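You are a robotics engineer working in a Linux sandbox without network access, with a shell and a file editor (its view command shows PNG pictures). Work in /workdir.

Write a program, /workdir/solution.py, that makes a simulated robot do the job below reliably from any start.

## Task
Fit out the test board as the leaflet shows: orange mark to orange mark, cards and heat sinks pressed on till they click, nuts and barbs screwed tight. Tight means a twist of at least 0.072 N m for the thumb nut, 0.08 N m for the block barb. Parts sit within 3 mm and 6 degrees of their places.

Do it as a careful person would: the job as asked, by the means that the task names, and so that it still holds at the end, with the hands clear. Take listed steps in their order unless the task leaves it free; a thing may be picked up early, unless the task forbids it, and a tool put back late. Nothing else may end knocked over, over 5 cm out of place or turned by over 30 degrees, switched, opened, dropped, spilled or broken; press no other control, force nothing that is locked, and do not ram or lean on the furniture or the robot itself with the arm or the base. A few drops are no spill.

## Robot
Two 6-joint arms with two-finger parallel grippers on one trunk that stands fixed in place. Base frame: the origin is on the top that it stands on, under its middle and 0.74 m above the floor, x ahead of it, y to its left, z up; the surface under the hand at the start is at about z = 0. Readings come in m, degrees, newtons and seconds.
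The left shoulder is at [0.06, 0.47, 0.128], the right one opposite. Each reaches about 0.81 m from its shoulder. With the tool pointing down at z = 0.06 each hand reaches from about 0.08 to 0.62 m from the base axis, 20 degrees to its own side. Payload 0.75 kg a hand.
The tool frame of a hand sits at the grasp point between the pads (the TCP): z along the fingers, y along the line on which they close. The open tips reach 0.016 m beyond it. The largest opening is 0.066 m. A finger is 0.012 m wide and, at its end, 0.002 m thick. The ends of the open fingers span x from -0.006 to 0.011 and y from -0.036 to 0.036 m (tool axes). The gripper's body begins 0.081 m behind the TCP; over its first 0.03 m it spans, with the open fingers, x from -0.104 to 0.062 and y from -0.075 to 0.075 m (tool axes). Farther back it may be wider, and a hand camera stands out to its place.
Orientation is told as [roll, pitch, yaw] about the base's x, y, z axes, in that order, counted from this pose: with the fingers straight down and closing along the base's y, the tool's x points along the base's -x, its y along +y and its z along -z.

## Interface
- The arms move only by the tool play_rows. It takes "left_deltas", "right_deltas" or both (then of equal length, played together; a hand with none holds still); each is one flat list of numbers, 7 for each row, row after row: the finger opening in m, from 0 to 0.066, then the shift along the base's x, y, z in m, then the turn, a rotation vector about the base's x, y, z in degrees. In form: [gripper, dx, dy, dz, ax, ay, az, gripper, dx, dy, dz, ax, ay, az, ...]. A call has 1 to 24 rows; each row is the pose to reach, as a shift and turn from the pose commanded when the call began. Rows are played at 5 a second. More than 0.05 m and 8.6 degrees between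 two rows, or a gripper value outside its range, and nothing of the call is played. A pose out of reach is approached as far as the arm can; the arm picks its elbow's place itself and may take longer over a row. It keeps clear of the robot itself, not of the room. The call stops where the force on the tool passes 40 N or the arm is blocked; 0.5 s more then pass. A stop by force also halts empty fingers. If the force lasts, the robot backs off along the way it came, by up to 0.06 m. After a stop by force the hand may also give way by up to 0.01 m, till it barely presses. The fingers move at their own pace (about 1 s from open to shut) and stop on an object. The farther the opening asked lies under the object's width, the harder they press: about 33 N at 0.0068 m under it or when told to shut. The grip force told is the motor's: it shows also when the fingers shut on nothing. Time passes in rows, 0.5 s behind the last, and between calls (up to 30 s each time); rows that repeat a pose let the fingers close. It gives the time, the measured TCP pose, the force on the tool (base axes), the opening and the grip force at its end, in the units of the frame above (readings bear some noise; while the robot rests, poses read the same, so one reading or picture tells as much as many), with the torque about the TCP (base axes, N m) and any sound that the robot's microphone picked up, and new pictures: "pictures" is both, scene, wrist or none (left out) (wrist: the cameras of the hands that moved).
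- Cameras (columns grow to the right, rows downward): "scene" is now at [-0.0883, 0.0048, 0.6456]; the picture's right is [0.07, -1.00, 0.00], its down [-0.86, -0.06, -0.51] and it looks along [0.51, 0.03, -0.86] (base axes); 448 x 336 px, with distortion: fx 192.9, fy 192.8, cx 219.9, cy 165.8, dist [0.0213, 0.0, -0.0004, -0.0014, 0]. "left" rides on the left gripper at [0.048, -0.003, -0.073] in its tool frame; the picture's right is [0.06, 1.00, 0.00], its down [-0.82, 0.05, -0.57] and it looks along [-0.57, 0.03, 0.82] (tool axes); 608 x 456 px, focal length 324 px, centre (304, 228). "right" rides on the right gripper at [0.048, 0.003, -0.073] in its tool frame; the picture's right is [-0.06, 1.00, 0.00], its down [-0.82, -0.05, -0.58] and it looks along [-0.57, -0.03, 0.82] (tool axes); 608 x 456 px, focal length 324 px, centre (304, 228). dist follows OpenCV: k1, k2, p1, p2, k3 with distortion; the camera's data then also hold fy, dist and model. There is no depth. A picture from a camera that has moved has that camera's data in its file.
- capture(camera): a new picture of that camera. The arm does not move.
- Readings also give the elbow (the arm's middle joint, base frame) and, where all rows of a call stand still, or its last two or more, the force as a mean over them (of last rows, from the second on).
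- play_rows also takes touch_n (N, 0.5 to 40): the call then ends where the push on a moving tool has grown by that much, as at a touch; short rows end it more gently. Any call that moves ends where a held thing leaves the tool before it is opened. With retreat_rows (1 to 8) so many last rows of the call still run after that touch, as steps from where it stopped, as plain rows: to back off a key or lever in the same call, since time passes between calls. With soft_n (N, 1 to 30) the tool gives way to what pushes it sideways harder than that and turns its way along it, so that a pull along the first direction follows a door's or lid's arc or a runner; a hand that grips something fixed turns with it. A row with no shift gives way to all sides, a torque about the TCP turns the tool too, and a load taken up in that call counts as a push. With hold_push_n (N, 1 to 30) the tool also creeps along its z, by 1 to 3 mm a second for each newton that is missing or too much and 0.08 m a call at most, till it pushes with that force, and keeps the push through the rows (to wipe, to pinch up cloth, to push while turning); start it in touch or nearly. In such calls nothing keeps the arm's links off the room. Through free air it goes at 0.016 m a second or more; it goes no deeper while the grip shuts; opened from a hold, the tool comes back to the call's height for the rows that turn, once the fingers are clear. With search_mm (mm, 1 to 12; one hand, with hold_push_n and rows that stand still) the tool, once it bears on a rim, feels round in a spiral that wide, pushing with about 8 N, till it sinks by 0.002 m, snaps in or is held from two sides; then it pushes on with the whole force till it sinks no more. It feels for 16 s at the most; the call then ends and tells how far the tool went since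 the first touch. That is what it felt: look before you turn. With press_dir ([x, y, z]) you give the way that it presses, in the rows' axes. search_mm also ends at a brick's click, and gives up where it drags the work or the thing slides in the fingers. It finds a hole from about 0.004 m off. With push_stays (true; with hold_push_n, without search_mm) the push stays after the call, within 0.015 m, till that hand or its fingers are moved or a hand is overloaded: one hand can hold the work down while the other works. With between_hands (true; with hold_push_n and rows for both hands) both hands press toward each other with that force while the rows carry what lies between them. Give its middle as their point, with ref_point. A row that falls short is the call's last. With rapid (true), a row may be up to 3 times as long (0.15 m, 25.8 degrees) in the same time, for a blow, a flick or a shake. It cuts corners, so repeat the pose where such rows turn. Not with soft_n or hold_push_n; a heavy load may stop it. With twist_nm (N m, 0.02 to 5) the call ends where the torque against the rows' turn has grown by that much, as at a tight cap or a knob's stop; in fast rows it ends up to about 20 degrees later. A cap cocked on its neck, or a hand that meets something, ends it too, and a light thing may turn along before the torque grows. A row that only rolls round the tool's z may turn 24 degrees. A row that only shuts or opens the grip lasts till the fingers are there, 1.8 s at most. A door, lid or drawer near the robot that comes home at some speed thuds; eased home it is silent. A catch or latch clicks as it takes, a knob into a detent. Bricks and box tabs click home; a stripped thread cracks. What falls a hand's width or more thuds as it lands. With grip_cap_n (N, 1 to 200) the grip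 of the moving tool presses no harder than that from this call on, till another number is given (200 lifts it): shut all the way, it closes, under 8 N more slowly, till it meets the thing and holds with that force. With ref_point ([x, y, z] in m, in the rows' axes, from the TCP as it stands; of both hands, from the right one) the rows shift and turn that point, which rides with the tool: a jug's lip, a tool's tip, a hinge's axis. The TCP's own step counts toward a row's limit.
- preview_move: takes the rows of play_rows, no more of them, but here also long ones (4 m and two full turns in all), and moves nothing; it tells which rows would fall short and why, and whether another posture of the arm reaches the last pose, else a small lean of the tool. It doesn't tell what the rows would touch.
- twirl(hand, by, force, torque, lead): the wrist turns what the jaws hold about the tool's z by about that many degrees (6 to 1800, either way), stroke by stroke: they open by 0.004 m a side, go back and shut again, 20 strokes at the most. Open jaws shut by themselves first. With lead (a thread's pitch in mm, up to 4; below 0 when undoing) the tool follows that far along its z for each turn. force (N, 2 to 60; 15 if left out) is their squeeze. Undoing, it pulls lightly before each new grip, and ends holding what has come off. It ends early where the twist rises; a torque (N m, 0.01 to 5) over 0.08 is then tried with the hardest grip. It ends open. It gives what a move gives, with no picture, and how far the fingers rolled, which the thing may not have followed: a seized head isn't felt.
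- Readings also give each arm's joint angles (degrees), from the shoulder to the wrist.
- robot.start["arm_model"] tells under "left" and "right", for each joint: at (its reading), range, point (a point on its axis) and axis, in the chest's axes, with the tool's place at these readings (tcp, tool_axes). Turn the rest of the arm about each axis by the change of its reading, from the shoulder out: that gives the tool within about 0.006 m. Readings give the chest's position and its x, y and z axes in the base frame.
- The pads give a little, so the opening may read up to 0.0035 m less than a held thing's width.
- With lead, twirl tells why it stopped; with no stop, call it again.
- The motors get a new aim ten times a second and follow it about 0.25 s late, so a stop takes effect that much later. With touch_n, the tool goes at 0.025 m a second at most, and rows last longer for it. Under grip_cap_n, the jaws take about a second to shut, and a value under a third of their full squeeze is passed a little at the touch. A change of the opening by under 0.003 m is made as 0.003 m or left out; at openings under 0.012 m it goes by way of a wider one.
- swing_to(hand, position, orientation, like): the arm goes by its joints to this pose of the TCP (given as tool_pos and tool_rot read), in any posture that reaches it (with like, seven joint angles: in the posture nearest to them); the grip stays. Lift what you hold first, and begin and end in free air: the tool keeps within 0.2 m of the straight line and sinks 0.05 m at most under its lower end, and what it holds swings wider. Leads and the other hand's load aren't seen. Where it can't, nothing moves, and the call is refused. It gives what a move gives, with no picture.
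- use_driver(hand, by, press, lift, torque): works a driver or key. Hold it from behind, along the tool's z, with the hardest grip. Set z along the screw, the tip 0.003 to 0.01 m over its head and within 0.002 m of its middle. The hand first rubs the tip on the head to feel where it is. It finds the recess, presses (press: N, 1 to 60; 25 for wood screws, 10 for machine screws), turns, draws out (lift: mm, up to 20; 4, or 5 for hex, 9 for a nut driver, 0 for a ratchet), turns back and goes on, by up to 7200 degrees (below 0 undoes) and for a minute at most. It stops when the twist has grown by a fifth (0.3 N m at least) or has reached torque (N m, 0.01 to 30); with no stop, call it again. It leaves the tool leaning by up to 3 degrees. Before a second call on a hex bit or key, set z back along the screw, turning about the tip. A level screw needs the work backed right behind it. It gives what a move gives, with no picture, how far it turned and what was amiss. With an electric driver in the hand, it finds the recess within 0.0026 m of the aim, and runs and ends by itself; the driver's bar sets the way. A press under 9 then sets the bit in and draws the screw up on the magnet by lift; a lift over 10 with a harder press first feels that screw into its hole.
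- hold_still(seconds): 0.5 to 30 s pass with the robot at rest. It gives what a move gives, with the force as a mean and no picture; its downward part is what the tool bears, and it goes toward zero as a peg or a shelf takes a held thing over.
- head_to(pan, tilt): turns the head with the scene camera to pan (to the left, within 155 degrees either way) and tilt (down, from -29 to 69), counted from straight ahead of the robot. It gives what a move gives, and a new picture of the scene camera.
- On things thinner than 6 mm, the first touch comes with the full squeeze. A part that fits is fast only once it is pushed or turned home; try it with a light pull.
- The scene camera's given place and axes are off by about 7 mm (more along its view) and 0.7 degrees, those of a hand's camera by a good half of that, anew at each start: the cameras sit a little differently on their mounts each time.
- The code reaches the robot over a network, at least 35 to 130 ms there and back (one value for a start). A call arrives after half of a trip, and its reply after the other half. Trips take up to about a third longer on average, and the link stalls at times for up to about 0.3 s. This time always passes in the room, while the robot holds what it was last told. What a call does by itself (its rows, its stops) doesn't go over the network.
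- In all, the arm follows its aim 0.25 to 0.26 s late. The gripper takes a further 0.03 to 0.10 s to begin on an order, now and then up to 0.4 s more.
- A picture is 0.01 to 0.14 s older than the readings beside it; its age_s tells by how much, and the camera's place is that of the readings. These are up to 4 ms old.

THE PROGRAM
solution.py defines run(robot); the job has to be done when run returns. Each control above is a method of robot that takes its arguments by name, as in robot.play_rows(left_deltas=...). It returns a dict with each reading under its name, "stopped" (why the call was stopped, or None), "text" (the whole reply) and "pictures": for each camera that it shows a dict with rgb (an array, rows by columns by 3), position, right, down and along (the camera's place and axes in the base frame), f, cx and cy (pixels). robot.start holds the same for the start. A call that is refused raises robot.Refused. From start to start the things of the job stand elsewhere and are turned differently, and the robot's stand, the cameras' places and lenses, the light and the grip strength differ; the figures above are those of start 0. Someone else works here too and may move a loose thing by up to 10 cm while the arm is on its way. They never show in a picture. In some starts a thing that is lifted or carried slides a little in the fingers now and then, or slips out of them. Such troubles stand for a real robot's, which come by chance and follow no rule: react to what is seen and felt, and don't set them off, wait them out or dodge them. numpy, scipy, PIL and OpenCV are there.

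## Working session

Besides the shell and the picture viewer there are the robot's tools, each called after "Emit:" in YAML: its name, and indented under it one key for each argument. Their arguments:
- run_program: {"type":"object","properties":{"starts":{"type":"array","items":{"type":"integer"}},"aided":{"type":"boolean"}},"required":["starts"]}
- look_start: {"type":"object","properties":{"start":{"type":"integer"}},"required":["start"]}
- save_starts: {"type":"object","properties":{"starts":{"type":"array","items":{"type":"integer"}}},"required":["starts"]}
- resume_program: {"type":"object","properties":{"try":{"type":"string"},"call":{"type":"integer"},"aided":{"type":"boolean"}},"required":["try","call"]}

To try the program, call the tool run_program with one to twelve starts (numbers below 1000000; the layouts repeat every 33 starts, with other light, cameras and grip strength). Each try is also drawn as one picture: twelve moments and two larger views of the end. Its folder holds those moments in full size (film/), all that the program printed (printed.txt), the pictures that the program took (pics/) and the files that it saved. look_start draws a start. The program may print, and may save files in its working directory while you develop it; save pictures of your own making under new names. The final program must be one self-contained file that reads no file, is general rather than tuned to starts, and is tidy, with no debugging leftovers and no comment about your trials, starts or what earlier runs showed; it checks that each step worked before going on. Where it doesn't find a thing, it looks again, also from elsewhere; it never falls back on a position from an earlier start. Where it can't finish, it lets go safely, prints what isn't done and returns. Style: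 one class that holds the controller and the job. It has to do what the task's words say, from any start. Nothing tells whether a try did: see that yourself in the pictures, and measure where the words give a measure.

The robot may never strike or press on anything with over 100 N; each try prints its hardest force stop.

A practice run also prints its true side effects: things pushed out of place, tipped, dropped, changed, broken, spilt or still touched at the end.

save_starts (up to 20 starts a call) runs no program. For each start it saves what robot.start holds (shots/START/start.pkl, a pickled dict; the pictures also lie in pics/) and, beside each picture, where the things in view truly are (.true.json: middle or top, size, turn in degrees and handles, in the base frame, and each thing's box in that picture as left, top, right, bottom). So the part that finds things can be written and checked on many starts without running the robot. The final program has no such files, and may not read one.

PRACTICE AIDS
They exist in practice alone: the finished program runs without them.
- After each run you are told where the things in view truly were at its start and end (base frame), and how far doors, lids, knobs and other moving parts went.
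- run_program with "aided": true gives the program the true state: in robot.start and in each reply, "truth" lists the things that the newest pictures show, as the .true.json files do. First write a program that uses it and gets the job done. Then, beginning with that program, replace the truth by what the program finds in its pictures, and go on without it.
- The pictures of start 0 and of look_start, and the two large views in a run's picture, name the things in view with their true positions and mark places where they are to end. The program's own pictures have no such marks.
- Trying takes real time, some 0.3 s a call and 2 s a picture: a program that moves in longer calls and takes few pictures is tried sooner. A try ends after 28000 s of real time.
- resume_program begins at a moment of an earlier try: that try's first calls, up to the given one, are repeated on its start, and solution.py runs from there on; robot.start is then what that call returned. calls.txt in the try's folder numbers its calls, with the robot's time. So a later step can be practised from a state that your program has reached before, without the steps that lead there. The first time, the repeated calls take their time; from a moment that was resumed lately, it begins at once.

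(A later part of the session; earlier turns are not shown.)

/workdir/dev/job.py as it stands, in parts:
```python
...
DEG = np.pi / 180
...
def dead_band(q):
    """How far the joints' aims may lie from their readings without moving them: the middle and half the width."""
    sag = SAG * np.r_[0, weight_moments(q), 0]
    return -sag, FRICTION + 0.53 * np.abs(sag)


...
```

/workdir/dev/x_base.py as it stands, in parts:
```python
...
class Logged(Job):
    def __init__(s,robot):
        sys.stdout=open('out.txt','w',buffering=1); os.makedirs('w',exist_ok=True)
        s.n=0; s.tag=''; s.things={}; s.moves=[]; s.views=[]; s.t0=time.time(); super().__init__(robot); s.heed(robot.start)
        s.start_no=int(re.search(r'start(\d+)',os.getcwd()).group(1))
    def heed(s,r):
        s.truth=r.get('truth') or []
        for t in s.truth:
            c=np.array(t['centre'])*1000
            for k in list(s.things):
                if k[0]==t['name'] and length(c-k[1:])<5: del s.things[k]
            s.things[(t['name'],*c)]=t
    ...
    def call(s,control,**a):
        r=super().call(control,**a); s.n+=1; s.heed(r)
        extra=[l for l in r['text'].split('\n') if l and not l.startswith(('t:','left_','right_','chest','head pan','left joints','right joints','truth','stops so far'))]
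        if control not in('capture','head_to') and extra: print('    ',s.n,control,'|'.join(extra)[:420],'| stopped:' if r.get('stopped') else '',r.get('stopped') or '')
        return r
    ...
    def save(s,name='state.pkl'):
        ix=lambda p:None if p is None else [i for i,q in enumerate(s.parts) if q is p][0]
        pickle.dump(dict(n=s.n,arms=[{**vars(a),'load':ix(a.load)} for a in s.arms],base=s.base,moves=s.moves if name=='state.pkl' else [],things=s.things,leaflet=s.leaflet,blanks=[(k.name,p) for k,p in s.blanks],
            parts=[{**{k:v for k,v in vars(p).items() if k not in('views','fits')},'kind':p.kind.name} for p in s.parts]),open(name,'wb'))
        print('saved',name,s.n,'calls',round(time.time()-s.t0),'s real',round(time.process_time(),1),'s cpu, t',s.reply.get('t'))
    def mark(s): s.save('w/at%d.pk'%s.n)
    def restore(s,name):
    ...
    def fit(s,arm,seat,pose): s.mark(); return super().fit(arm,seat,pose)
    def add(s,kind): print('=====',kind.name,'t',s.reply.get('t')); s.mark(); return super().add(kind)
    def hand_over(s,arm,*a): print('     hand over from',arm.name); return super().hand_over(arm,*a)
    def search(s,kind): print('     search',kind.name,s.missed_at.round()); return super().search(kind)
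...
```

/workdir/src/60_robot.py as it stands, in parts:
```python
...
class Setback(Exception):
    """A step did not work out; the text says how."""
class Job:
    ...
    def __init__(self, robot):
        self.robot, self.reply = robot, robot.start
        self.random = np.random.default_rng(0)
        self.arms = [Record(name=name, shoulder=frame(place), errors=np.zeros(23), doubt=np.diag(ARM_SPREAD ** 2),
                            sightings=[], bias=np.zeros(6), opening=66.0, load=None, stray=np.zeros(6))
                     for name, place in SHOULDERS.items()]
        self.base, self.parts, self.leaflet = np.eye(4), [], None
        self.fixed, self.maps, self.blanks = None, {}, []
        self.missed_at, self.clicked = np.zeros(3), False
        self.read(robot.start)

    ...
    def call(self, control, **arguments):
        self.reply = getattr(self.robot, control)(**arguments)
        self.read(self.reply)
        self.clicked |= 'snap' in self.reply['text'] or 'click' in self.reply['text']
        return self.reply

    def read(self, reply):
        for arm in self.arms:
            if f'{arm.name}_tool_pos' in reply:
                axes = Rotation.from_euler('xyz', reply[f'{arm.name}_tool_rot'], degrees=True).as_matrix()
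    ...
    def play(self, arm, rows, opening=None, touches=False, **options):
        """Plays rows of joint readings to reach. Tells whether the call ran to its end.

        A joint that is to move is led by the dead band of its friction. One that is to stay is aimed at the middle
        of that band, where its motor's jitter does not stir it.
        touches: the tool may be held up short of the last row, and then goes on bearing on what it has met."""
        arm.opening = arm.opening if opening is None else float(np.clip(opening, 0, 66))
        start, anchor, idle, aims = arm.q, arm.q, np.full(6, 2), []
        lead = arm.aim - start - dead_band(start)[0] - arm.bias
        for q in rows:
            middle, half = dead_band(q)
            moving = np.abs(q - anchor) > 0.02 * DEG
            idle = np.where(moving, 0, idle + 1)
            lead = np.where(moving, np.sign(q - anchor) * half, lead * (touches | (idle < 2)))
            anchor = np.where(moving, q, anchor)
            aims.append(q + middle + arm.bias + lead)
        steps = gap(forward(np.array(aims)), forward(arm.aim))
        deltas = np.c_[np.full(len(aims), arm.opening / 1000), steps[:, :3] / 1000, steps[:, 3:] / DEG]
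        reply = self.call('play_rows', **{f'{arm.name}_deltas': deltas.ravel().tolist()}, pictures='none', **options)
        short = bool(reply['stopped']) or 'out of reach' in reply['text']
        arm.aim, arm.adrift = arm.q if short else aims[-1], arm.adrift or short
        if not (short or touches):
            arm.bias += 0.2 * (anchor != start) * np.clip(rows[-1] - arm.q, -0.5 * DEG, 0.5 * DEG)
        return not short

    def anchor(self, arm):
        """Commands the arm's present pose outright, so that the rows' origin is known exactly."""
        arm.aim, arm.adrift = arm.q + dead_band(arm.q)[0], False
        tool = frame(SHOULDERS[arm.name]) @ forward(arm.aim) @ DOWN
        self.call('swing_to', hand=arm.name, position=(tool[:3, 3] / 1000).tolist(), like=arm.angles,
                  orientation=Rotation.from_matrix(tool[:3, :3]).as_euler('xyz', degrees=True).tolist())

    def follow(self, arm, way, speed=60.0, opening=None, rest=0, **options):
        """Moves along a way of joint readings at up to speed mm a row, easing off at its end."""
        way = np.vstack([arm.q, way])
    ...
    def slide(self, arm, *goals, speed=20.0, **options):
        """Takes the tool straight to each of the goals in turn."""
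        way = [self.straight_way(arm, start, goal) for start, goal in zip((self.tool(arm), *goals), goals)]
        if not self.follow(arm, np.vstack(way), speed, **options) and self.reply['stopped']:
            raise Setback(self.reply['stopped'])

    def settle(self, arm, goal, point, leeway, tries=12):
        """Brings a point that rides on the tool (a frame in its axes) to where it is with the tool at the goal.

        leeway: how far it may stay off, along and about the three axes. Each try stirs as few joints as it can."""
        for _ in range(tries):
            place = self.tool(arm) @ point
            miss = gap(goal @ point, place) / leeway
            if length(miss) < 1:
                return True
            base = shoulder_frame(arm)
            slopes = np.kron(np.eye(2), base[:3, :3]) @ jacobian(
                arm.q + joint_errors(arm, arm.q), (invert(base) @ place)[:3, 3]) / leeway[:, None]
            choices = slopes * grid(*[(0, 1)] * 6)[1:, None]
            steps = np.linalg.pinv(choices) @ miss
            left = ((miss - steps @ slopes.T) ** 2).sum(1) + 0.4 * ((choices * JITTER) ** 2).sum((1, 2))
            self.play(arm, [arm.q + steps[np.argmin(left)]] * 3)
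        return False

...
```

```bash
cd /workdir; python3 - <<'E'
import re
def sub(f,a,b,n=1):
    s=open(f).read(); assert s.count(a)>=1,(f,a); open(f,'w').write(s.replace(a,b) if n==0 else s.replace(a,b,n))
f='src/60_robot.py'
sub(f,"""        self.missed_at, self.clicked = np.zeros(3), False
""","""        self.missed_at, self.clicked, self.halt = np.zeros(3), False, None
""")
sub(f,"""        self.reply = getattr(self.robot, control)(**arguments)
        self.read(self.reply)
        self.clicked |= 'snap' in self.reply['text'] or 'click' in self.reply['text']
        return self.reply
""","""        try:
            reply = getattr(self.robot, control)(**arguments)
        except self.robot.Refused as refusal:
            raise Setback(f'{control} was refused ({refusal})') from None
        self.read(reply)
        self.clicked |= 'snap' in reply['text'] or 'click' in reply['text']
        return reply
""")
sub(f,"self.robot, self.reply = robot, robot.start","self.robot = robot")
sub(f,"""        short = bool(reply['stopped']) or 'out of reach' in reply['text']
        arm.aim, arm.adrift = arm.q if short else aims[-1], arm.adrift or short
        if not (short or touches):
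            arm.bias += 0.2 * (anchor != start) * np.clip(rows[-1] - arm.q, -0.5 * DEG, 0.5 * DEG)
        return not short
""","""        arm.aim, self.halt = aims[-1], reply['stopped']
        if self.halt or 'out of reach' in reply['text']:
            self.anchor(arm)
            return False
        if not touches:
            arm.bias += 0.2 * (anchor != start) * np.clip(rows[-1] - arm.q, -0.5 * DEG, 0.5 * DEG)
        return True
""")
sub(f,"""        arm.aim, arm.adrift = arm.q + dead_band(arm.q)[0], False
""","""        arm.aim, arm.adrift = arm.q + dead_band(arm.q)[0], True
""")
sub(f,"""as_euler('xyz', degrees=True).tolist())

""","""as_euler('xyz', degrees=True).tolist())
        arm.adrift = False

""")
sub(f,"and self.reply['stopped']:\n            raise Setback(self.reply['stopped'])","and self.halt:\n            raise Setback(self.halt)",0)
sub(f,"self.play(arm, [arm.q + steps[np.argmin(left)]] * 3)","self.play(arm, [arm.q + np.clip(steps[np.argmin(left)], -2 * DEG, 2 * DEG)] * 3)")
sub('src/85_fit.py',"self.reply['stopped']","self.halt",0)
f='dev/x_base.py'
sub(f,"r=super().call(control,**a); s.n+=1; s.heed(r)","r=super().call(control,**a); s.n+=1; s.heed(r); s.reply=r")
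sub(f,"s.t0=time.time(); super()","s.t0=time.time(); s.reply=robot.start; super()")
sub(f,"s.reply.get('t'))\n    def mark","s.now())\n    def now(s): return s.reply.get('t') or s.reply.get('time') or (re.search(r't: ([\\d.]+)',s.reply.get('text','')) or [0,None])[1]\n    def mark")
sub(f,"s.reply.get('t')); s.mark()","s.now()); s.mark()")
E
cat src/35_fit.py src/40_search.py
```

```text
# ------------------------------------------------------------------------------------ fitting models to pictures

def tone_of(view):
    """The picture, slightly smoothed. Also notes its grain."""
    if not hasattr(view, 'tone'):
        view.tone = cv2.GaussianBlur(view.rgb, (0, 0), 0.7)
        steps = np.diff(view.tone[:160:2, ::4].astype(float), axis=0)
        view.grain = float(np.mean(np.sort(length(steps), None)[:steps.size // 5])) / 2 + 0.1
    return view.tone


def edge_strength(view, slope, brightness):
    """From 0 to 1: how sure a slope of the tone is an edge, in shade as in light."""
    slope = np.maximum(slope - 0.7 * view.grain, 0)
    return slope / (slope + 1.5 * view.grain + 0.015 * (brightness + 25))


def unhidden(view, points, blockers):
    pixels, depth = project(view, points)
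    clear = (depth > 20) & ((pixels > 3) & (pixels < np.array(view.rgb.shape[1::-1]) - 4)).all(1)
    for model, T in blockers:
        back = invert(T)
        clear[clear] = ~hidden_by(model, (back @ view.pose)[:3, 3], carry(back, points[clear]))
    return clear


def edges_in_view(model, T, view, blockers=()):
    """The model's visible edge points: places, pixels, normals in the picture, and lengths in pixels."""
    edges = model.edges
    sight = unit((invert(T) @ view.pose)[:3, 3] - edges[:, :3])
    left, right = (sight * edges[:, 6:9]).sum(1), (sight * edges[:, 9:12]).sum(1)
    edges = edges[np.where(edges[:, 12] > 0, left * right < 0, np.maximum(left, right) > 0.12)]
    edges = edges[unhidden(view, carry(T, edges[:, :3]), [(model, T), *blockers])]
    points = carry(T, edges[:, :3])
    pixels = project(view, points)[0]
    along = project(view, points + (edges[:, 3:6] * edges[:, 13:]) @ T[:3, :3].T)[0] - pixels
    return points, pixels, unit(along)[:, ::-1] * (1, -1), length(along)


def edge_profiles(view, pixels, normals, reach):
    """The edges that cross each point's normal within reach: offsets and strengths from 0 to 1."""
    offsets = np.arange(-reach - 2, reach + 3, dtype=float)
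    spots = (pixels[:, None, None] + offsets[:, None, None] * normals[:, None, None]
             + np.array([-1.0, 0, 1])[:, None] * (normals[:, ::-1] * (1, -1))[:, None, None]).astype(np.float32)
    tone = cv2.remap(tone_of(view), spots.reshape(len(pixels), -1, 2), None, cv2.INTER_LINEAR,
                     borderMode=cv2.BORDER_REPLICATE).reshape(len(pixels), -1, 3, 3).astype(np.float32)
    across = length((tone[:, 2:] - tone[:, :-2]).mean(2)) / 2
    sideways = length(tone[:, 1:-1, 2] - tone[:, 1:-1, 0])[:, 1:-1] / 2
    before, here, after = across[:, :-2], across[:, 1:-1], across[:, 2:]
    peak = (here > before) & (here >= after)
    fine = np.where(peak, (after - before) / np.maximum(4 * here - 2 * before - 2 * after, 1e-9), 0)
    return offsets[2:-2] + fine, peak * edge_strength(view, here - 0.8 * sideways, tone[:, 2:-2, 1, 1])


def fit_edges(sights, T, doubt, prior=None, reaches=(4, 2, 2)):
    """Lays a model's edges on those in the pictures.

    sights: (model, view, blockers) for each picture; doubt: the covariance of the prior frame.
    Gives the frame, its covariance and the share of the edges that the pictures bear out."""
    prior, stiffness = T if prior is None else prior, np.linalg.inv(doubt)
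    normal, share = stiffness, 0.0
    for reach in reaches:
        rows = []
        for model, view, blockers in sights:
            points, pixels, normals, sizes = edges_in_view(model, T, view, blockers)
            if len(points):
                slopes = np.einsum('na,nai->ni', normals, pixel_slopes(view, points, T[:3, 3]))
                rows.append((slopes, sizes, *edge_profiles(view, pixels, normals, reach)))
        if not rows:
            return T, doubt, 0.0
        slopes, sizes, offsets, strengths = (np.concatenate(column) for column in zip(*rows))
        step, pull, each = np.zeros(6), gap(prior, T), np.arange(len(slopes))
        for width in np.geomspace(0.55 * reach, 0.6, 5):
            misses = offsets - (slopes @ step)[:, None]
            votes = strengths * np.exp(-0.5 * (misses / width) ** 2)
            best = votes.argmax(1)
            weight = votes[each, best] * strengths[each, best] * sizes / 8 / 0.4 ** 2
            normal = stiffness + slopes.T @ (weight[:, None] * slopes)
            step = np.linalg.solve(normal, stiffness @ pull + slopes.T @ (weight * offsets[each, best]))
        T, share = nudged(T, step), sizes @ votes[each, best] / sizes.sum()
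    return T, np.linalg.inv(normal), share


def doubt_of(shift, degrees):
    """A covariance from the spreads along and about the three axes."""
    return np.diag(np.r_[np.broadcast_to(shift, 3), np.broadcast_to(degrees, 3) * DEG] ** 2)


def doubt_along(ray, depth, sideways, degrees):
    """A covariance with one spread along a ray and another across it."""
    doubt = doubt_of(sideways, degrees)
    doubt[:3, :3] += (depth ** 2 - sideways ** 2) * np.outer(unit(ray), unit(ray))
    return doubt


# ------------------------------------------------------------------------------------ searching pictures for models

EXPLAINED, COVERED = 254, 255
CELL, LEVELS = 3, np.arange(3, 70, 8)


def colour_names(rgb):
    """Each pixel's place in COLOURS, with the light's cast taken out."""
    logs = np.log(cv2.GaussianBlur(rgb, (0, 0), 0.8) + np.float32(6))
    red, blue, bright = logs[..., 0] - logs[..., 1], logs[..., 2] - logs[..., 1], logs.max(-1)
    pale = (np.abs(red) < 0.12) & (np.abs(blue + 0.03) < 0.18) & (bright > 4.4)
    if pale.mean() > 0.05:
        red, blue = red - np.median(red[pale]), blue - np.median(blue[pale])
    glints = cv2.GaussianBlur(np.abs(bright - cv2.GaussianBlur(bright, (0, 0), 2)), (0, 0), 2) > 0.018
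    rules = {'blue': (blue > 0.13) & (red < -0.18), 'green': (red < -0.14) & (blue < 0.08),
             'red': (red > 0.4) & (blue > -0.25), 'orange': (red > 0.34) & (blue < -0.25),
             'gold': (blue < -0.26) & (glints | (blue + red < -0.62)), 'dark': bright < 4.3,
             'grey': (np.abs(red) < 0.14) & (np.abs(blue + 0.04) < 0.24)}
    return np.select(list(rules.values()), [COLOURS.index(name) for name in rules]).astype(np.uint8)


def outline_mask(view, bodies, rim=3):
    """The pixels that the bodies cover, and a rim around them."""
    mask = np.zeros(view.rgb.shape[:2], np.uint8)
    for model, T in bodies:
        for piece in model.pieces:
            corners = carry(T, piece.corners)
            depth = project(view, corners)[1]
            front = depth > 12
            share = ((depth[front, None] - 12) / (depth[front, None] - depth[~front]))[..., None]
            cut = (1 - share) * corners[front, None] + share * corners[~front]
            if front.any():
                pixels = project(view, np.vstack([corners[front], cut.reshape(-1, 3)]))[0]
                cv2.fillConvexPoly(mask, cv2.convexHull(pixels.round().astype(np.int32)), 1)
    return cv2.dilate(mask, np.ones((2 * rim + 1, 2 * rim + 1), np.uint8)) > 0


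def prepare(view):
    """Adds the maps that a search reads: the edges' doubled directions at two scales, and the colours."""
    if hasattr(view, 'fields'):
        return
    tone = tone_of(view).astype(np.float32)
    across, down = cv2.Sobel(tone, -1, 1, 0, scale=1 / 8), cv2.Sobel(tone, -1, 0, 1, scale=1 / 8)
    add = lambda image: cv2.transform(image, np.ones((1, 3)))
    doubled = np.dstack([add(across * across - down * down), add(2 * across * down)])
    size = cv2.magnitude(doubled[..., 0], doubled[..., 1]) + 1e-6
    covered = outline_mask(view, view.blockers)
    covered[[0, -1]] = covered[:, [0, -1]] = True
    strength = edge_strength(view, np.sqrt(size), tone[..., 1]) ** 2 * ~covered
    edges = np.dstack([doubled * (strength / size)[..., None], strength])
    view.fields = []
    for blur in (float(np.clip(550 / view.pose[2, 3], 2, 4)), 1.0):
        spread = cv2.GaussianBlur(edges, (0, 0), blur)
        view.fields.append((127 * spread[..., :2] / (spread[..., 2:] + 0.16 / blur)).astype(np.int8).reshape(-1, 2))
    edgy = np.uint8(length(spread[..., :2]) > 0.15)
    edges = view.fields[1].reshape(*edgy.shape, 2) * edgy[..., None] / np.float32(127)
    spread = cv2.GaussianBlur(np.dstack([edges, length(edges)]), (0, 0), 5)
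    view.edgy = cv2.dilate(255 * edgy, np.ones((7, 7), np.uint8))
    view.knotty = np.uint8(np.clip(850 * (spread[..., 2] - length(spread[..., :2])), 0, 255))
    view.colours = np.where(covered, COVERED, colour_names(view.rgb)).astype(np.uint8)


def masked(view, bodies, lined=(), rim=3):
    """A copy of the view in which a search passes over the bodies, and over the edges of the lined ones."""
    prepare(view)
    lines = np.zeros(view.rgb.shape[:2], np.uint8)
    for model, T in lined:
        columns, rows = edges_in_view(model, T, view)[1].round().astype(int).T
        lines[rows, columns] = 1
    covered = outline_mask(view, bodies, rim) | (cv2.dilate(lines, np.ones((7, 7), np.uint8)) > 0)
    return Record(**{**vars(view), 'colours': np.maximum(view.colours, covered * np.uint8(EXPLAINED))})


def pixel_index(view, flat):
    """Where the rays (x / z and y / z in the camera's frame) fall in the flattened picture."""
    rows, columns = view.rgb.shape[:2]
    u, v = flat[0] * view.f + np.float32(view.centre[0] + 0.5), flat[1] * view.f + np.float32(view.centre[1] + 0.5)
    return np.clip(v, 0, rows - 1).astype(np.int32) * columns + np.clip(u, 0, columns - 1).astype(np.int32)


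def aspect_of(sight):
    polar, azimuth = np.arccos(0.9999 * sight[..., 2]), np.arctan2(sight[..., 1], sight[..., 0])
    return (polar * 8 / np.pi).astype(int) * 16 + (azimuth * 7.999 / np.pi + 8).astype(int)


def aspects_of(model):
    """For 8 x 16 directions of sight: some of the model's visible edge points and of its coloured spots."""
    if not hasattr(model, 'aspects'):
        random, edges, skin = np.random.default_rng(0), model.edges, model.skin[model.skin[:, 6] > 0]
        edges, skin, lines, spots = random.permutation(edges)[:1200], random.permutation(skin)[:300], [], []
        for polar, azimuth in (grid(range(8), range(-8, 8)) + 0.5) * np.pi / 8:
            sight = np.array([np.sin(polar) * np.cos(azimuth), np.sin(polar) * np.sin(azimuth), np.cos(polar)])
            left, right = edges[:, 6:9] @ sight, edges[:, 9:12] @ sight
            seen = edges[np.where(edges[:, 12] > 0, left * right < 0, np.maximum(left, right) > 0.12)][:300]
            seen = seen[~hidden_by(model, 2000 * sight, seen[:, :3])] if len(seen) else edges
            share = np.cumsum(seen[:, 13] * length(np.cross(seen[:, 3:6], sight)))
            lines.append(seen[np.searchsorted(share, (np.arange(56) + 0.5) / 56 * share[-1]), :6])
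            seen = skin[skin[:, 3:6] @ sight > 0.25]
            seen = seen[~hidden_by(model, 2000 * sight, seen[:, :3])] if len(seen) else skin
            spots.append(np.resize(seen[:, [0, 1, 2, 6]], (24, 4)))
        model.aspects = np.float32(lines).transpose(0, 2, 1).copy(), np.float32(spots).transpose(0, 2, 1).copy()
    return model.aspects


def likeness(model, poses, views, fine):
    """How well the pictures bear out the model at each pose, by its edges and by its colours (each up to 1)."""
    lines, spots = aspects_of(model)
    sums, poses, size = np.zeros((4, len(poses))), np.float32(poses), length(model.corners).max()
    for view in views:
        back = np.float32(invert(view.pose))
        place = carry(back, poses[:, :3, 3])
        ahead = np.flatnonzero((np.abs(place[:, :2]) < place[:, 2:] * (0.94, 0.7) + size).all(1)
                               & (length(place) < 480 + size))
        if not len(ahead):
            continue
        prepare(view)
        axes, place = back[:3, :3] @ poses[ahead, :3, :3], place[ahead, :, None]
        aspect = aspect_of(unit(-(place * axes).sum(1)))
        weight = np.minimum(200 / length(place[..., 0]), 1.3) ** 2
        x, y, z = (axes @ lines[aspect, :3] + place).transpose(1, 0, 2)
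        dx, dy, dz = (axes @ lines[aspect, 3:]).transpose(1, 0, 2)
        x, y = x / np.maximum(z, 1), y / np.maximum(z, 1)
        dx, dy, index = dx - x * dz, dy - y * dz, pixel_index(view, (x, y))
        field = view.fields[fine].take(index, 0)
        behind = view.colours.take(index)
        shown = behind < EXPLAINED
        doubled = np.array([dy * dy - dx * dx, -2 * dx * dy]) * (shown / (dx * dx + dy * dy + np.float32(1e-6)))
        match = (field[..., 0] * doubled[0] + field[..., 1] * doubled[1]) / 127
        one_sided = ((match - (match.sum(1) / (shown.sum(1) + 1e-6))[:, None]) * doubled).mean(2)
        x, y, z = (axes @ spots[aspect, :3] + place).transpose(1, 0, 2)
        names = view.colours.take(pixel_index(view, (x / np.maximum(z, 1), y / np.maximum(z, 1))))
        sums[:, ahead] += weight * [match.mean(1) - 0.7 * np.hypot(*one_sided),
                                    shown.mean(1) + 0.15 * (behind == EXPLAINED).mean(1),
                                    (names == spots[aspect, 3]).mean(1), (names < EXPLAINED).mean(1)]
    return sums[0] / (sums[1] + 0.3), sums[2] / (sums[3] + 0.3)


def distinct(kind, poses, values, count):
    """The best of the poses that differ from each other, three at most in one place."""
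    chosen = []
    while len(chosen) < count and len(values) and values.max() > 0:
        best = poses[np.argmax(values)]
        chosen.append(best)
        away, axes = length(poses[:, :3, 3] - best[:3, 3]), np.einsum('nij,ij->nj', poses[:, :3, :3], best[:3, :3])
        heading = (1, axes[:, 0], np.abs(axes[:, 0]))[kind.folds]
        crowded = sum(length(pose[:3, 3] - best[:3, 3]) < 14 for pose in chosen) >= 3
        values = np.where((away < 7) & (axes[:, 2] > 0.85) & (heading > 0.85) | (away < 14) & crowded, 0, values)
    return np.reshape(chosen, (-1, 4, 4))


def climb(score, poses, spread, random, rounds=6):
    """Improves each of the poses by random steps of falling size. Gives the poses and their scores, best first."""
    for k in range(rounds):
        steps = random.normal(size=(len(poses), 60, 6)) * spread * 0.72 ** k * random.uniform(0.2, 1, (len(poses), 60, 1))
        steps[:, 0] = 0
        trials = nudged(poses[:, None], steps)
        values = score(trials.reshape(-1, 4, 4), int(k >= rounds // 2)).reshape(len(poses), -1)
        poses = trials[np.arange(len(poses)), values.argmax(1)]
    order = np.argsort(-values.max(1))
    return poses[order], values.max(1)[order]


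def volume_of(views, name, region, levels):
    """The mean of one of the pictures' maps, from 0 to 1, in the cells of the region at each of the levels."""
    shape = tuple((np.ptp(region, axis=0) // CELL).astype(int))
    cells, sums = region[0] + CELL * grid(*map(range, shape)), np.zeros((len(levels), *shape, 2), np.float32)
    for view in views:
        rays = np.c_[cells, np.zeros(len(cells))] - view.pose[:3, 3]
        near = ((length(rays) < 480) & (rays @ view.pose[:3, 2] > 60)).reshape(*shape, 1)
        image = np.dstack([getattr(view, name), np.full_like(view.colours, 255)]) * (view.colours < EXPLAINED)[..., None]
        for level, height in zip(sums, levels[levels < view.pose[2, 3] - 20]):
            level += near * from_above(view, image, region[0], shape, CELL, height)
    return sums[..., 0] / (sums[..., 1] + 100)


def knots_in(views, region):
    """The places where edges of all directions meet, as on a small part, and how strongly; strongest first."""
    knots = cv2.GaussianBlur(volume_of(views, 'knotty', region, np.array([10, 16, 26])).max(0), (0, 0), 1.3)
    cells = np.argwhere((knots == cv2.dilate(knots, np.ones((7, 7)))) & (knots > 0.25))
    order = np.argsort(-knots[tuple(cells.T)])
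    return region[0] + CELL * cells[order], knots[tuple(cells[order].T)]


def orientations(kind):
    """The ways in which a part may lie, each as a list of its turns about the vertical."""
    for rest in [*kind.rests, *kind.leans]:
        folds = kind.folds if abs(rest[2, 2]) > 0.9 else 1
        turns = (round(2 * np.pi * kind.radius / 6) + 8) // folds if folds else 1
        yield about(Z, np.arange(turns) * 2 * np.pi / turns / max(folds, 1)) @ rest


def dropped(kind, poses, ground, tips=False):
    """The poses, raised or lowered till the part rests on the ground. tips: it also tips over till it lies lowest."""
    poses, points = poses.copy(), np.float32(kind.outline[::len(kind.outline) // 100 + 1])
    ground = cv2.erode(ground, np.ones((5, 5), np.uint8))
    for part in np.array_split(poses, len(poses) // 2000 + 1):
        places = carry(np.float32(part), points)
        under = height_at(ground, places)
        lifts, rows = np.float32(under - places[..., 2]), np.flatnonzero(tips & (np.ptp(under, axis=1) > 2))
        levers = np.float32(places[rows, :, :2] - part[rows, None, :2, 3]).transpose(0, 2, 1)
        for size in (0.16, 0.08, 0.08, 0.04, 0.02) * bool(len(rows)):
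            slopes = np.float32(size * grid((0, -1, 1), (0, -1, 1)))
            trials = lifts[rows, None] - slopes @ levers
            best = trials.max(2).argmin(1)
            lifts[rows] = trials[np.arange(len(rows)), best]
            part[rows] = nudged(part[rows], slopes[best] @ [(0, 0, 0, 0, -1, 0), (0, 0, 0, 1, 0, 0)])
        part[:, 2, 3] += lifts.max(1)
    return poses


def poses_around(kind, place, reach):
    steps = grid(*[np.arange(-20, 21, 2.5)] * 2, [0])
    spots = frame(np.r_[place, 0] + steps[length(steps) < reach])
    return (spots[:, None] @ np.vstack(list(orientations(kind)))).reshape(-1, 4, 4)


def poses_on_edges(kind, views, region, most=20000):
    """The poses in the region at which the part's upper edges lie best on edges in the pictures."""
    reach, found = int(kind.radius / CELL) + 2, []
    volume = volume_of(views, 'edgy', region + CELL * reach * np.array([[-1], [1]]), LEVELS)
    rows, columns = np.array(volume.shape[1:]) - 2 * reach
    cells = np.c_[region[0] + CELL * grid(range(rows), range(columns)), np.zeros(rows * columns)]
    for turns in orientations(kind):
        points = aspects_of(kind.model)[0][aspect_of(turns[0, 2, :3]), :3, ::2].T
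        for T in turns:
            places = carry(T, points) - carry(T, kind.model.corners)[:, 2].min() * Z
            steps = np.c_[np.clip(places[:, 2] // 8, 0, len(LEVELS) - 1), places[:, :2] / CELL + reach + 0.5]
            share = sum(volume[k, i:i + rows, j:j + columns] for k, i, j in steps.astype(int)).ravel() / len(steps)
            best = np.flatnonzero(share > 0.45)
            best = best[np.argsort(-share[best])[:4 * most // len(turns)]]
            found.append((frame(cells[best]) @ T, share[best]))
    poses, shares = (np.concatenate(column) for column in zip(*found))
    return poses[np.argsort(-shares)[:most]]
```

Emit:
run_program:
  starts: [0,7,4,12,1]
  aided: true

```text
start 0: the program ran to its end; ended at 321 s after 220 calls; force stops 0; side effects: drive sink is still touched; picture: runs/024_start0/film.png
truly, at the start (base frame, m): processor middle [0.243, -0.183, 0.016], turned 0.0 degrees; water block middle [0.416, -0.236, 0.014], turned -174.0 degrees; mounting spring middle [0.43, -0.151, 0.009], turned -143.0 degrees; narrow heat sink middle [0.298, 0.428, 0.007], turned 167.0 degrees; long heat sink middle [0.055, 0.15, 0.007], turned 35.0 degrees; square heat sink middle [0.487, 0.466, 0.008], turned -48.0 degrees; thumb nut middle [0.193, 0.047, 0.008], turned 87.0 degrees; thumb nut middle [0.136, -0.098, 0.008], turned 3.0 degrees; thumb nut middle [0.068, -0.311, 0.008], turned -9.0 degrees; thumb nut middle [0.069, -0.225, 0.008], turned 89.0 degrees; block barb middle [0.317, -0.274, 0.014], turned -47.0 degrees; block barb middle [0.564, -0.176, 0.01], turned 1.0 degrees; memory stick middle [0.295, 0.308, 0.022], turned -90.0 degrees; memory stick middle [0.295, 0.276, 0.022], turned -90.0 degrees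; memory stick middle [0.295, 0.244, 0.022], turned 90.0 degrees; memory stick middle [0.295, 0.212, 0.022], turned -90.0 degrees
truly, at the end (base frame, m): processor middle [0.243, -0.183, 0.016], turned 0.0 degrees; water block middle [0.416, -0.236, 0.014], turned -174.0 degrees; narrow heat sink middle [0.298, 0.428, 0.007], turned 167.0 degrees; long heat sink middle [0.563, 0.528, 0.083], turned 81.0 degrees; square heat sink middle [0.487, 0.466, 0.008], turned -48.0 degrees; thumb nut middle [0.193, 0.047, 0.008], turned 87.0 degrees; thumb nut middle [0.136, -0.098, 0.008], turned 3.0 degrees; thumb nut middle [0.068, -0.311, 0.008], turned -9.0 degrees; thumb nut middle [0.069, -0.225, 0.008], turned 89.0 degrees; block barb middle [0.317, -0.274, 0.014], turned -47.0 degrees; block barb middle [0.564, -0.176, 0.01], turned 1.0 degrees; memory stick middle [0.295, 0.308, 0.022], turned -90.0 degrees; memory stick middle [0.295, 0.276, 0.022], turned -90.0 degrees; memory stick middle [0.294, 0.244, 0.022], turned 90.0 degrees; memory stick middle [0.295, 0.212, 0.022], turned -90.0 degrees; graphics card middle [0.499, 0.262, 0.008], turned -87.0 degrees

start 7: the program ran to its end; ended at 580 s after 375 calls; force stops 0; side effects: none; picture: runs/024_start7/film.png
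truly, at the start (base frame, m): processor middle [0.233, -0.205, 0.011], turned 3.0 degrees; water block middle [0.377, -0.214, 0.014], turned 63.0 degrees; mounting spring middle [0.025, -0.341, 0.009], turned 92.0 degrees; mounting spring middle [0.286, -0.136, 0.009], turned -168.0 degrees; narrow heat sink middle [0.113, 0.265, 0.007], turned -97.0 degrees; long heat sink middle [0.036, 0.261, 0.007], turned -38.0 degrees; square heat sink middle [0.315, 0.372, 0.008], turned 62.0 degrees; thumb nut middle [0.061, -0.047, 0.008], turned -161.0 degrees; thumb nut middle [0.132, -0.263, 0.008], turned -22.0 degrees; thumb nut middle [0.045, -0.193, 0.008], turned -109.0 degrees; thumb nut middle [0.232, -0.109, 0.013], turned -165.0 degrees; block barb middle [0.383, -0.129, 0.01], turned -111.0 degrees; block barb middle [0.094, -0.114, 0.01], turned -59.0 degrees; memory stick middle [0.245, 0.308, 0.022], turned -90.0 degrees; memory stick middle [0.245, 0.276, 0.022], turned -90.0 degrees; memory stick middle [0.245, 0.244, 0.022], turned 90.0 degrees
truly, at the end (base frame, m): processor middle [0.233, -0.205, 0.011], turned 3.0 degrees; water block middle [0.254, 0.025, 0.036], turned 90.0 degrees; mounting spring middle [0.025, -0.341, 0.009], turned 92.0 degrees; narrow heat sink middle [0.113, 0.265, 0.007], turned -97.0 degrees; long heat sink middle [0.036, 0.261, 0.007], turned -38.0 degrees; square heat sink middle [0.315, 0.372, 0.008], turned 62.0 degrees; thumb nut middle [0.061, -0.047, 0.008], turned -161.0 degrees; thumb nut middle [0.132, -0.263, 0.008], turned -22.0 degrees; thumb nut middle [0.045, -0.193, 0.008], turned -109.0 degrees; block barb middle [0.383, -0.129, 0.01], turned -111.0 degrees; block barb middle [0.094, -0.114, 0.01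], turned -59.0 degrees; memory stick middle [0.245, 0.308, 0.022], turned -90.0 degrees; memory stick middle [0.245, 0.276, 0.022], turned -90.0 degrees; memory stick middle [0.245, 0.244, 0.022], turned 90.0 degrees; memory stick middle [0.245, 0.212, 0.022], turned -90.0 degrees; graphics card middle [0.502, 0.387, 0.008], turned 62.0 degrees

start 4: the program ran to its end; ended at 804 s after 597 calls; force stops 0; side effects: none; picture: runs/024_start4/film.png
truly, at the start (base frame, m): processor middle [0.281, -0.18, 0.014], turned -18.0 degrees; water block middle [0.457, -0.202, 0.014], turned 100.0 degrees; narrow heat sink middle [0.245, 0.508, 0.007], turned 52.0 degrees; long heat sink middle [0.348, 0.469, 0.007], turned 133.0 degrees; square heat sink middle [0.105, 0.261, 0.008], turned -66.0 degrees; thumb nut middle [0.163, -0.104, 0.008], turned -95.0 degrees; thumb nut middle [0.144, 0.03, 0.008], turned -61.0 degrees; thumb nut middle [0.485, -0.065, 0.008], turned 0.0 degrees; block barb middle [0.425, -0.132, 0.01], turned -129.0 degrees; block barb middle [0.267, -0.312, 0.014], turned 149.0 degrees; memory stick middle [0.295, 0.308, 0.022], turned -90.0 degrees; memory stick middle [0.295, 0.276, 0.022], turned -90.0 degrees; memory stick middle [0.295, 0.244, 0.022], turned 90.0 degrees; memory stick middle [0.295, 0.212, 0.022], turned -90.0 degrees; graphics card middle [0.427, 0.285, 0.036], turned -90.0 degrees; leaflet middle [0.62, 0.091, 0.133], turned -92.0 degrees
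truly, at the end (base frame, m): processor middle [0.281, -0.18, 0.014], turned -18.0 degrees; water block middle [0.457, -0.202, 0.014], turned 100.0 degrees; narrow heat sink middle [0.243, 0.396, 0.007], turned 138.0 degrees; long heat sink middle [0.348, 0.469, 0.007], turned 133.0 degrees; square heat sink middle [0.105, 0.261, 0.008], turned -66.0 degrees; thumb nut middle [0.163, -0.104, 0.008], turned -95.0 degrees; thumb nut middle [0.144, 0.03, 0.008], turned -61.0 degrees; block barb middle [0.425, -0.132, 0.01], turned -129.0 degrees; block barb middle [0.267, -0.312, 0.014], turned 149.0 degrees; memory stick middle [0.295, 0.308, 0.022], turned -90.0 degrees; memory stick middle [0.295, 0.276, 0.022], turned -90.0 degrees; memory stick middle [0.295, 0.244, 0.022], turned 90.0 degrees; memory stick middle [0.295, 0.212, 0.022], turned -90.0 degrees; graphics card middle [0.429, 0.035, 0.049], turned -90.0 degrees; gold bent tube middle [0.323, -0.541, 0.041], turned -27.0 degrees; green bent tube middle [0.331, -0.493, 0.04], turned -18.0 degrees

start 12: the program ran to its end; ended at 741 s after 592 calls; force stops 0; side effects: none; picture: runs/024_start12/film.png
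truly, at the start (base frame, m): processor middle [0.243, -0.224, 0.01], turned 13.0 degrees; water block middle [0.446, -0.198, 0.014], turned -73.0 degrees; mounting spring middle [0.376, -0.314, 0.009], turned -144.0 degrees; mounting spring middle [0.071, -0.203, 0.009], turned 88.0 degrees; mounting spring middle [0.152, -0.153, 0.009], turned -159.0 degrees; mounting spring middle [0.457, -0.049, 0.014], turned -33.0 degrees; narrow heat sink middle [0.215, 0.524, 0.007], turned -95.0 degrees; long heat sink middle [0.403, 0.428, 0.007], turned 29.0 degrees; square heat sink middle [0.282, 0.385, 0.008], turned 8.0 degrees; thumb nut middle [0.168, -0.118, 0.008], turned 7.0 degrees; thumb nut middle [0.489, -0.307, 0.008], turned -23.0 degrees; thumb nut middle [0.133, 0.061, 0.008], turned 37.0 degrees; thumb nut middle [0.309, -0.131, 0.008], turned -153.0 degrees; block barb middle [0.161, -0.063, 0.01], turned 64.0 degrees; block barb middle [0.166, -0.311, 0.01], turned -109.0 degrees; memory stick middle [0.295, 0.308, 0.022], turned -90.0 degrees
truly, at the end (base frame, m): processor middle [0.243, -0.224, 0.01], turned 13.0 degrees; water block middle [0.446, -0.198, 0.014], turned -73.0 degrees; mounting spring middle [0.376, -0.314, 0.009], turned -144.0 degrees; mounting spring middle [0.071, -0.203, 0.009], turned 88.0 degrees; mounting spring middle [0.152, -0.153, 0.009], turned -159.0 degrees; mounting spring middle [0.457, -0.049, 0.014], turned -33.0 degrees; narrow heat sink middle [0.215, 0.524, 0.007], turned -95.0 degrees; long heat sink middle [0.403, 0.428, 0.007], turned 29.0 degrees; square heat sink middle [0.395, -0.023, 0.024], turned 90.0 degrees; thumb nut middle [0.168, -0.118, 0.008], turned 7.0 degrees; thumb nut middle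 [0.489, -0.307, 0.008], turned -23.0 degrees; thumb nut middle [0.133, 0.061, 0.008], turned 37.0 degrees; thumb nut middle [0.309, -0.131, 0.008], turned -153.0 degrees; block barb middle [0.161, -0.063, 0.01], turned 64.0 degrees; block barb middle [0.166, -0.311, 0.01], turned -109.0 degrees; memory stick middle [0.295, 0.308, 0.022], turned -90.0 degrees

start 1: the program ran to its end; ended at 525 s after 365 calls; force stops 0; side effects: none; picture: runs/024_start1/film.png
truly, at the start (base frame, m): processor middle [0.242, -0.209, 0.012], turned 0.0 degrees; water block middle [0.438, -0.254, 0.014], turned 152.0 degrees; mounting spring middle [0.329, -0.236, 0.013], turned -124.0 degrees; mounting spring middle [0.462, -0.139, 0.009], turned 139.0 degrees; narrow heat sink middle [0.12, 0.072, 0.007], turned 43.0 degrees; long heat sink middle [0.176, 0.358, 0.007], turned 162.0 degrees; square heat sink middle [0.498, 0.442, 0.008], turned -74.0 degrees; thumb nut middle [0.481, -0.068, 0.008], turned 85.0 degrees; thumb nut middle [0.17, -0.122, 0.008], turned 155.0 degrees; thumb nut middle [0.212, -0.102, 0.013], turned -111.0 degrees; thumb nut middle [0.036, -0.138, 0.008], turned 23.0 degrees; block barb middle [0.145, -0.054, 0.01], turned -110.0 degrees; block barb middle [0.378, -0.144, 0.01], turned -125.0 degrees; memory stick middle [0.295, 0.308, 0.022], turned -90.0 degrees; memory stick middle [0.295, 0.276, 0.022], turned -90.0 degrees; memory stick middle [0.295, 0.244, 0.022], turned 90.0 degrees
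truly, at the end (base frame, m): processor middle [0.242, -0.209, 0.012], turned 0.0 degrees; water block middle [0.303, 0.025, 0.036], turned -90.0 degrees; narrow heat sink middle [0.12, 0.072, 0.007], turned 43.0 degrees; long heat sink middle [0.176, 0.358, 0.007], turned 162.0 degrees; square heat sink middle [0.498, 0.442, 0.008], turned -74.0 degrees; thumb nut middle [0.17, -0.122, 0.008], turned 155.0 degrees; thumb nut middle [0.347, -0.015, 0.055], turned 20.0 degrees; thumb nut middle [0.036, -0.138, 0.008], turned 23.0 degrees; block barb middle [0.145, -0.054, 0.01], turned -110.0 degrees; block barb middle [0.378, -0.144, 0.01], turned -125.0 degrees; memory stick middle [0.295, 0.308, 0.022], turned -90.0 degrees; memory stick middle [0.295, 0.276, 0.022], turned -90.0 degrees; memory stick middle [0.295, 0.244, 0.022], turned 90.0 degrees; memory stick middle [0.295, 0.212, 0.022], turned -90.0 degrees; graphics card middle [0.487, 0.257, 0.008], turned 90.0 degrees; gold bent tube middle [0.323, -0.541, 0.041], turned -27.0 degrees
```

```bash
cd /workdir; for s in 0 7 4 12 1; do echo "## $s"; grep -h -E "RESULT|Trace|Error|Trying|GAVE|verified|=====" runs/024_start$s/out.txt | cut -c1-150; done
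```

```text
## 0
===== long heat sink t 6.2
RESULT long heat sink direct 0 off 0.8 h -3.7 0 s
RESULT long heat sink search 0 off 0.7 h -5.4 18 s
RESULT long heat sink own 1 off 0.2 h -3.6 3 s
RESULT long heat sink search 0 off 1.5 h -4.9 13 s
RESULT long heat sink own 4 off 3.2 h -2.9 12 s
RESULT long heat sink search 0 off 9.9 h -3.2 18 s
RESULT long heat sink own 4 off 7.8 h -2.8 12 s
RESULT long heat sink search 0 off 7.5 h 20.2 14 s
Trying again: play_rows was refused (row 1 steps farther than a row can; nothing moved).
Trying again: there is no place for the long heat sink.
Trying again: there is no place for the long heat sink.
Trying again: there is no place for the long heat sink.
Trying again: there is no place for the long heat sink.
Trying again: there is no place for the long heat sink.
Trying again: there is no place for the long heat sink.
Trying again: there is no place for the long heat sink.
Trying again: there is no place for the long heat sink.
Trying again: there is no place for the long heat sink.
GAVE UP play_rows was refused (row 1 steps farther than a row can; nothing moved)
Traceback (most recent call last):
## 7
===== water block t 6.2
RESULT water block direct 0 off 0.5 h -5.8 0 s
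RESULT water block direct 0 off 0.6 h -3.6 0 s
RESULT water block own 1 off 0.4 h -4.3 3 s
RESULT water block direct 0 off 0.7 h -5.4 0 s
RESULT water block own 1 off 1.3 h -7.1 3 s
RESULT water block search 0 off 0.5 h -26.5 20 s
RESULT water block own 1 off 1.0 h -3.0 3 s
RESULT water block direct 0 off 1.4 h -3.9 0 s
 114 verified [0.6 -0.0 0.3 | 0.0 -0.1 -0.3] 0.45 proud 0.32 water block at [ 0.6 -0.  36. ] up [0. 0. 1.] true [ 1.  0. 36.] yaw 90.0 tilt 0 
===== mounting spring t None
RESULT mounting spring own 1 off 0.9 h -8.7 3 s
RESULT mounting spring direct 0 off 0.8 h -3.6 0 s
RESULT mounting spring direct 0 off 0.6 h -6.5 0 s
RESULT mounting spring direct 0 off 0.9 h -5.1 0 s
RESULT mounting spring direct 0 off 0.8 h -4.6 0 s
RESULT mounting spring search 0 off 2.6 h -24.3 7 s
RESULT mounting spring direct 0 off 1.2 h -4.8 0 s
RESULT mounting spring direct 0 off 0.9 h -4.6 0 s
 206 verified [0.7 0.6 0.9 | -1.0 -0.8 -0.1] 0.50 proud 0.94 mounting spring at [ 44.7 -39.4  39.3] up [0.01 0.02 1.  ] true [ 44. -39.  39.] yaw 98.0
===== thumb nut t None
RESULT thumb nut own 0 off 0.4 h -2.1 12 s
RESULT thumb nut search 0 off 0.9 h -3.1 18 s
RESULT thumb nut own 0 off 4.0 h -1.5 12 s
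RESULT thumb nut search 0 off 0.6 h -3.7 18 s
RESULT thumb nut direct 0 off 1.4 h -3.2 0 s
RESULT thumb nut search 0 off 2.2 h -3.0 10 s
RESULT thumb nut own 1 off 0.4 h -2.5 3 s
RESULT thumb nut search 0 off 0.3 h -3.8 18 s
 374 verified [0.4 -0.0 -0.5 | 1.1 -0.9 -0.0] 0.50 proud -0.47 thumb nut at [ 44.4 -40.   54.2] up [ 0.01 -0.02  1.  ] true [ 44. -40.  55.] yaw -75.0
## 4
===== narrow heat sink t 6.4
Trying again: no grasp gets the narrow heat sink fitted.
Trying again: no grasp gets the narrow heat sink fitted.
Trying again: no grasp gets the narrow heat sink fitted.
Trying again: the fingers do not get around the narrow heat sink.
Trying again: the fingers do not get around the narrow heat sink.
Trying again: no grasp gets the narrow heat sink fitted.
Trying again: no grasp gets the narrow heat sink fitted.
Trying again: no grasp gets the narrow heat sink fitted.
Trying again: no grasp gets the narrow heat sink fitted.
Trying again: the fingers do not get around the narrow heat sink.
Trying again: the fingers do not get around the narrow heat sink.
Trying again: no grasp gets the narrow heat sink fitted.
Trying again: no grasp gets the narrow heat sink fitted.
GAVE UP the narrow heat sink does not get fitted
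===== graphics card t 234.1
RESULT graphics card own 1 off 2.1 h -2.7 3 s
RESULT graphics card search 0 off 5.1 h -5.8 5 s
RESULT graphics card direct 0 off 8.2 h -4.4 0 s
RESULT graphics card search 0 off 1.3 h -6.2 10 s
RESULT graphics card own 0 off 1.4 h -0.8 12 s
RESULT graphics card search 0 off 2.8 h -5.8 18 s
RESULT graphics card direct 0 off 16.6 h -2.8 0 s
RESULT graphics card search 0 off 0.7 h -3.8 18 s
 408 verified [-0.4 -2.2 -4.7 | -0.2 1.6 -0.4] 0.13 proud -4.20 graphics card at [126.6  10.   51. ] up [0. 0. 1.] true [112.  27.  28.] yaw -92.0 til
Trying again: the graphics card is not home.
RESULT graphics card direct 0 off 2.1 h -8.7 0 s
RESULT graphics card direct 0 off 1.9 h -4.1 0 s
RESULT graphics card direct 0 off 1.8 h -5.5 0 s
RESULT graphics card search 0 off 1.3 h -11.6 4 s
RESULT graphics card direct 0 off 1.0 h -2.6 0 s
RESULT graphics card direct 0 off 2.7 h -2.4 0 s
RESULT graphics card own 1 off 0.7 h -4.3 3 s
RESULT graphics card search 0 off 0.6 h -13.9 10 s
 510 verified [0.7 -0.1 0.6 | 0.1 -1.4 0.2] 0.56 proud 0.87 graphics card at [127.2   9.9  48.6] up [0.03 0.   1.  ] true [126.  10.  49.] yaw -90.0 t
===== long heat sink t None
Trying again: no grasp gets the long heat sink fitted.
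Trying again: no grasp gets the long heat sink fitted.
Trying again: no grasp gets the long heat sink fitted.
Trying again: no grasp gets the long heat sink fitted.
Trying again: no grasp gets the long heat sink fitted.
Trying again: no grasp gets the long heat sink fitted.
Trying again: no grasp gets the long heat sink fitted.
Trying again: no grasp gets the long heat sink fitted.
Trying again: no grasp gets the long heat sink fitted.
Trying again: no grasp gets the long heat sink fitted.
Trying again: no grasp gets the long heat sink fitted.
Trying again: no grasp gets the long heat sink fitted.
Trying again: no grasp gets the long heat sink fitted.
Trying again: no grasp gets the long heat sink fitted.
GAVE UP the long heat sink does not get fitted
## 12
===== memory stick t 6.2
Trying again: stopped in row 8 (left hand): the held thing left the tool; the commanded pose is now the measured one.
RESULT memory stick direct 0 off 0.7 h -3.6 0 s
RESULT memory stick direct 0 off 0.2 h -2.4 0 s
RESULT memory stick own 1 off 1.5 h -4.8 3 s
RESULT memory stick direct 0 off 0.8 h -2.5 0 s
RESULT memory stick direct 0 off 1.5 h -3.5 0 s
RESULT memory stick direct 0 off 1.5 h -4.1 0 s
RESULT memory stick direct 0 off 0.4 h -2.7 0 s
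RESULT memory stick direct 0 off 1.0 h -2.7 0 s
Trying again: the memory stick does not go in.
Trying again: there is no place for the memory stick.
RESULT memory stick direct 0 off 0.3 h -2.6 0 s
RESULT memory stick direct 0 off 0.3 h -2.5 0 s
RESULT memory stick own 1 off 0.6 h -2.9 3 s
RESULT memory stick direct 0 off 1.4 h -3.0 0 s
RESULT memory stick own 0 off 2.4 h -1.0 12 s
RESULT memory stick direct 0 off 1.9 h -3.5 0 s
RESULT memory stick own 1 off 2.0 h -3.6 3 s
RESULT memory stick search 0 off 1.0 h -6.0 19 s
 383 verified [0.4 -0.2 -0.0 | 2.1 0.0 0.1] 0.68 proud 0.16 memory stick at [ 0.4 77.8 34.8] up [-0.    0.04  1.  ] true [ -8. 283.  22.] yaw -90.0 ti
===== memory stick t None
RESULT memory stick direct 0 off 0.1 h -3.6 0 s
RESULT memory stick search 0 off 1.4 h -7.1 18 s
RESULT memory stick direct 0 off 1.8 h -3.5 0 s
RESULT memory stick direct 0 off 1.5 h -3.3 0 s
RESULT memory stick direct 0 off 1.1 h -2.8 0 s
RESULT memory stick direct 0 off 2.0 h -3.2 0 s
RESULT memory stick direct 0 off 0.7 h -3.0 0 s
RESULT memory stick direct 0 off 0.9 h -2.8 0 s
 494 verified [0.2 0.3 0.8 | -0.7 -1.2 -0.1] 0.70 proud 2.12 memory stick at [  0.2 102.3  35.6] up [ 0.02 -0.01  1.  ] true [ -8. 283.  22.] yaw -90.
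===== square heat sink t None
RESULT square heat sink direct 0 off 0.6 h -4.9 0 s
RESULT square heat sink direct 0 off 0.3 h -4.1 0 s
RESULT square heat sink own 1 off 0.7 h -5.0 3 s
RESULT square heat sink direct 0 off 1.0 h -3.4 0 s
RESULT square heat sink own 1 off 0.8 h -5.5 3 s
RESULT square heat sink search 0 off 1.9 h -3.6 13 s
RESULT square heat sink direct 0 off 0.4 h -3.2 0 s
RESULT square heat sink search 0 off 1.0 h -4.2 18 s
 591 verified [0.0 -0.0 0.4 | -0.0 0.3 0.2] 0.73 proud 0.53 square heat sink at [ 92.  -48.   24.4] up [-0.01 -0.    1.  ] true [ 92. -48.  24.] yaw 9
## 1
===== water block t 6.1
RESULT water block direct 0 off 1.0 h -5.5 0 s
RESULT water block direct 0 off 0.3 h -4.2 0 s
RESULT water block direct 0 off 0.8 h -3.7 0 s
RESULT water block search 0 off 1.6 h -26.2 8 s
RESULT water block direct 0 off 1.2 h -4.4 0 s
RESULT water block direct 0 off 0.9 h -3.5 0 s
RESULT water block direct 0 off 0.5 h -3.1 0 s
RESULT water block direct 0 off 0.6 h -3.1 0 s
  97 verified [0.4 -0.5 0.3 | -0.2 0.2 -0.2] 0.51 proud 0.56 water block at [ 0.4 -0.5 36. ] up [0. 0. 1.] true [ 0.  0. 36.] yaw -90.0 tilt 0 
===== mounting spring t None
RESULT mounting spring direct 0 off 0.2 h -2.9 0 s
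RESULT mounting spring direct 0 off 0.7 h -4.8 0 s
RESULT mounting spring direct 0 off 0.3 h -6.8 0 s
RESULT mounting spring direct 0 off 1.0 h -3.4 0 s
RESULT mounting spring direct 0 off 0.5 h -2.7 0 s
RESULT mounting spring direct 0 off 0.9 h -5.1 0 s
RESULT mounting spring direct 0 off 0.7 h -3.9 0 s
RESULT mounting spring direct 0 off 0.7 h -3.2 0 s
 179 verified [-0.5 -0.5 -0.1 | 0.9 0.3 -0.0] 0.49 proud -0.06 mounting spring at [ 43.5 -40.5  38.3] up [-0.    0.01  1.  ] true [ 44. -40.  39.] yaw
===== thumb nut t None
Trying again: no grasp gets the thumb nut fitted.
Trying again: no grasp gets the thumb nut fitted.
Trying again: no grasp gets the thumb nut fitted.
Trying again: no grasp gets the thumb nut fitted.
RESULT thumb nut own 2 off 0.1 h -2.4 6 s
RESULT thumb nut direct 0 off 1.6 h -2.5 0 s
RESULT thumb nut own 0 off 1.0 h -2.0 12 s
RESULT thumb nut search 0 off 0.6 h -2.9 18 s
RESULT thumb nut own 0 off 1.8 h -1.2 12 s
RESULT thumb nut search 0 off 0.9 h -3.8 18 s
RESULT thumb nut direct 0 off 0.5 h -3.4 0 s
RESULT thumb nut direct 0 off 1.5 h -2.7 0 s
 364 verified [-0.2 0.1 0.3 | 1.7 1.4 -0.0] 0.57 proud 0.33 thumb nut at [ 43.8 -39.9  55. ] up [ 0.04 -0.    1.  ] true [ 44. -40.  55.] yaw 20.0 til
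```

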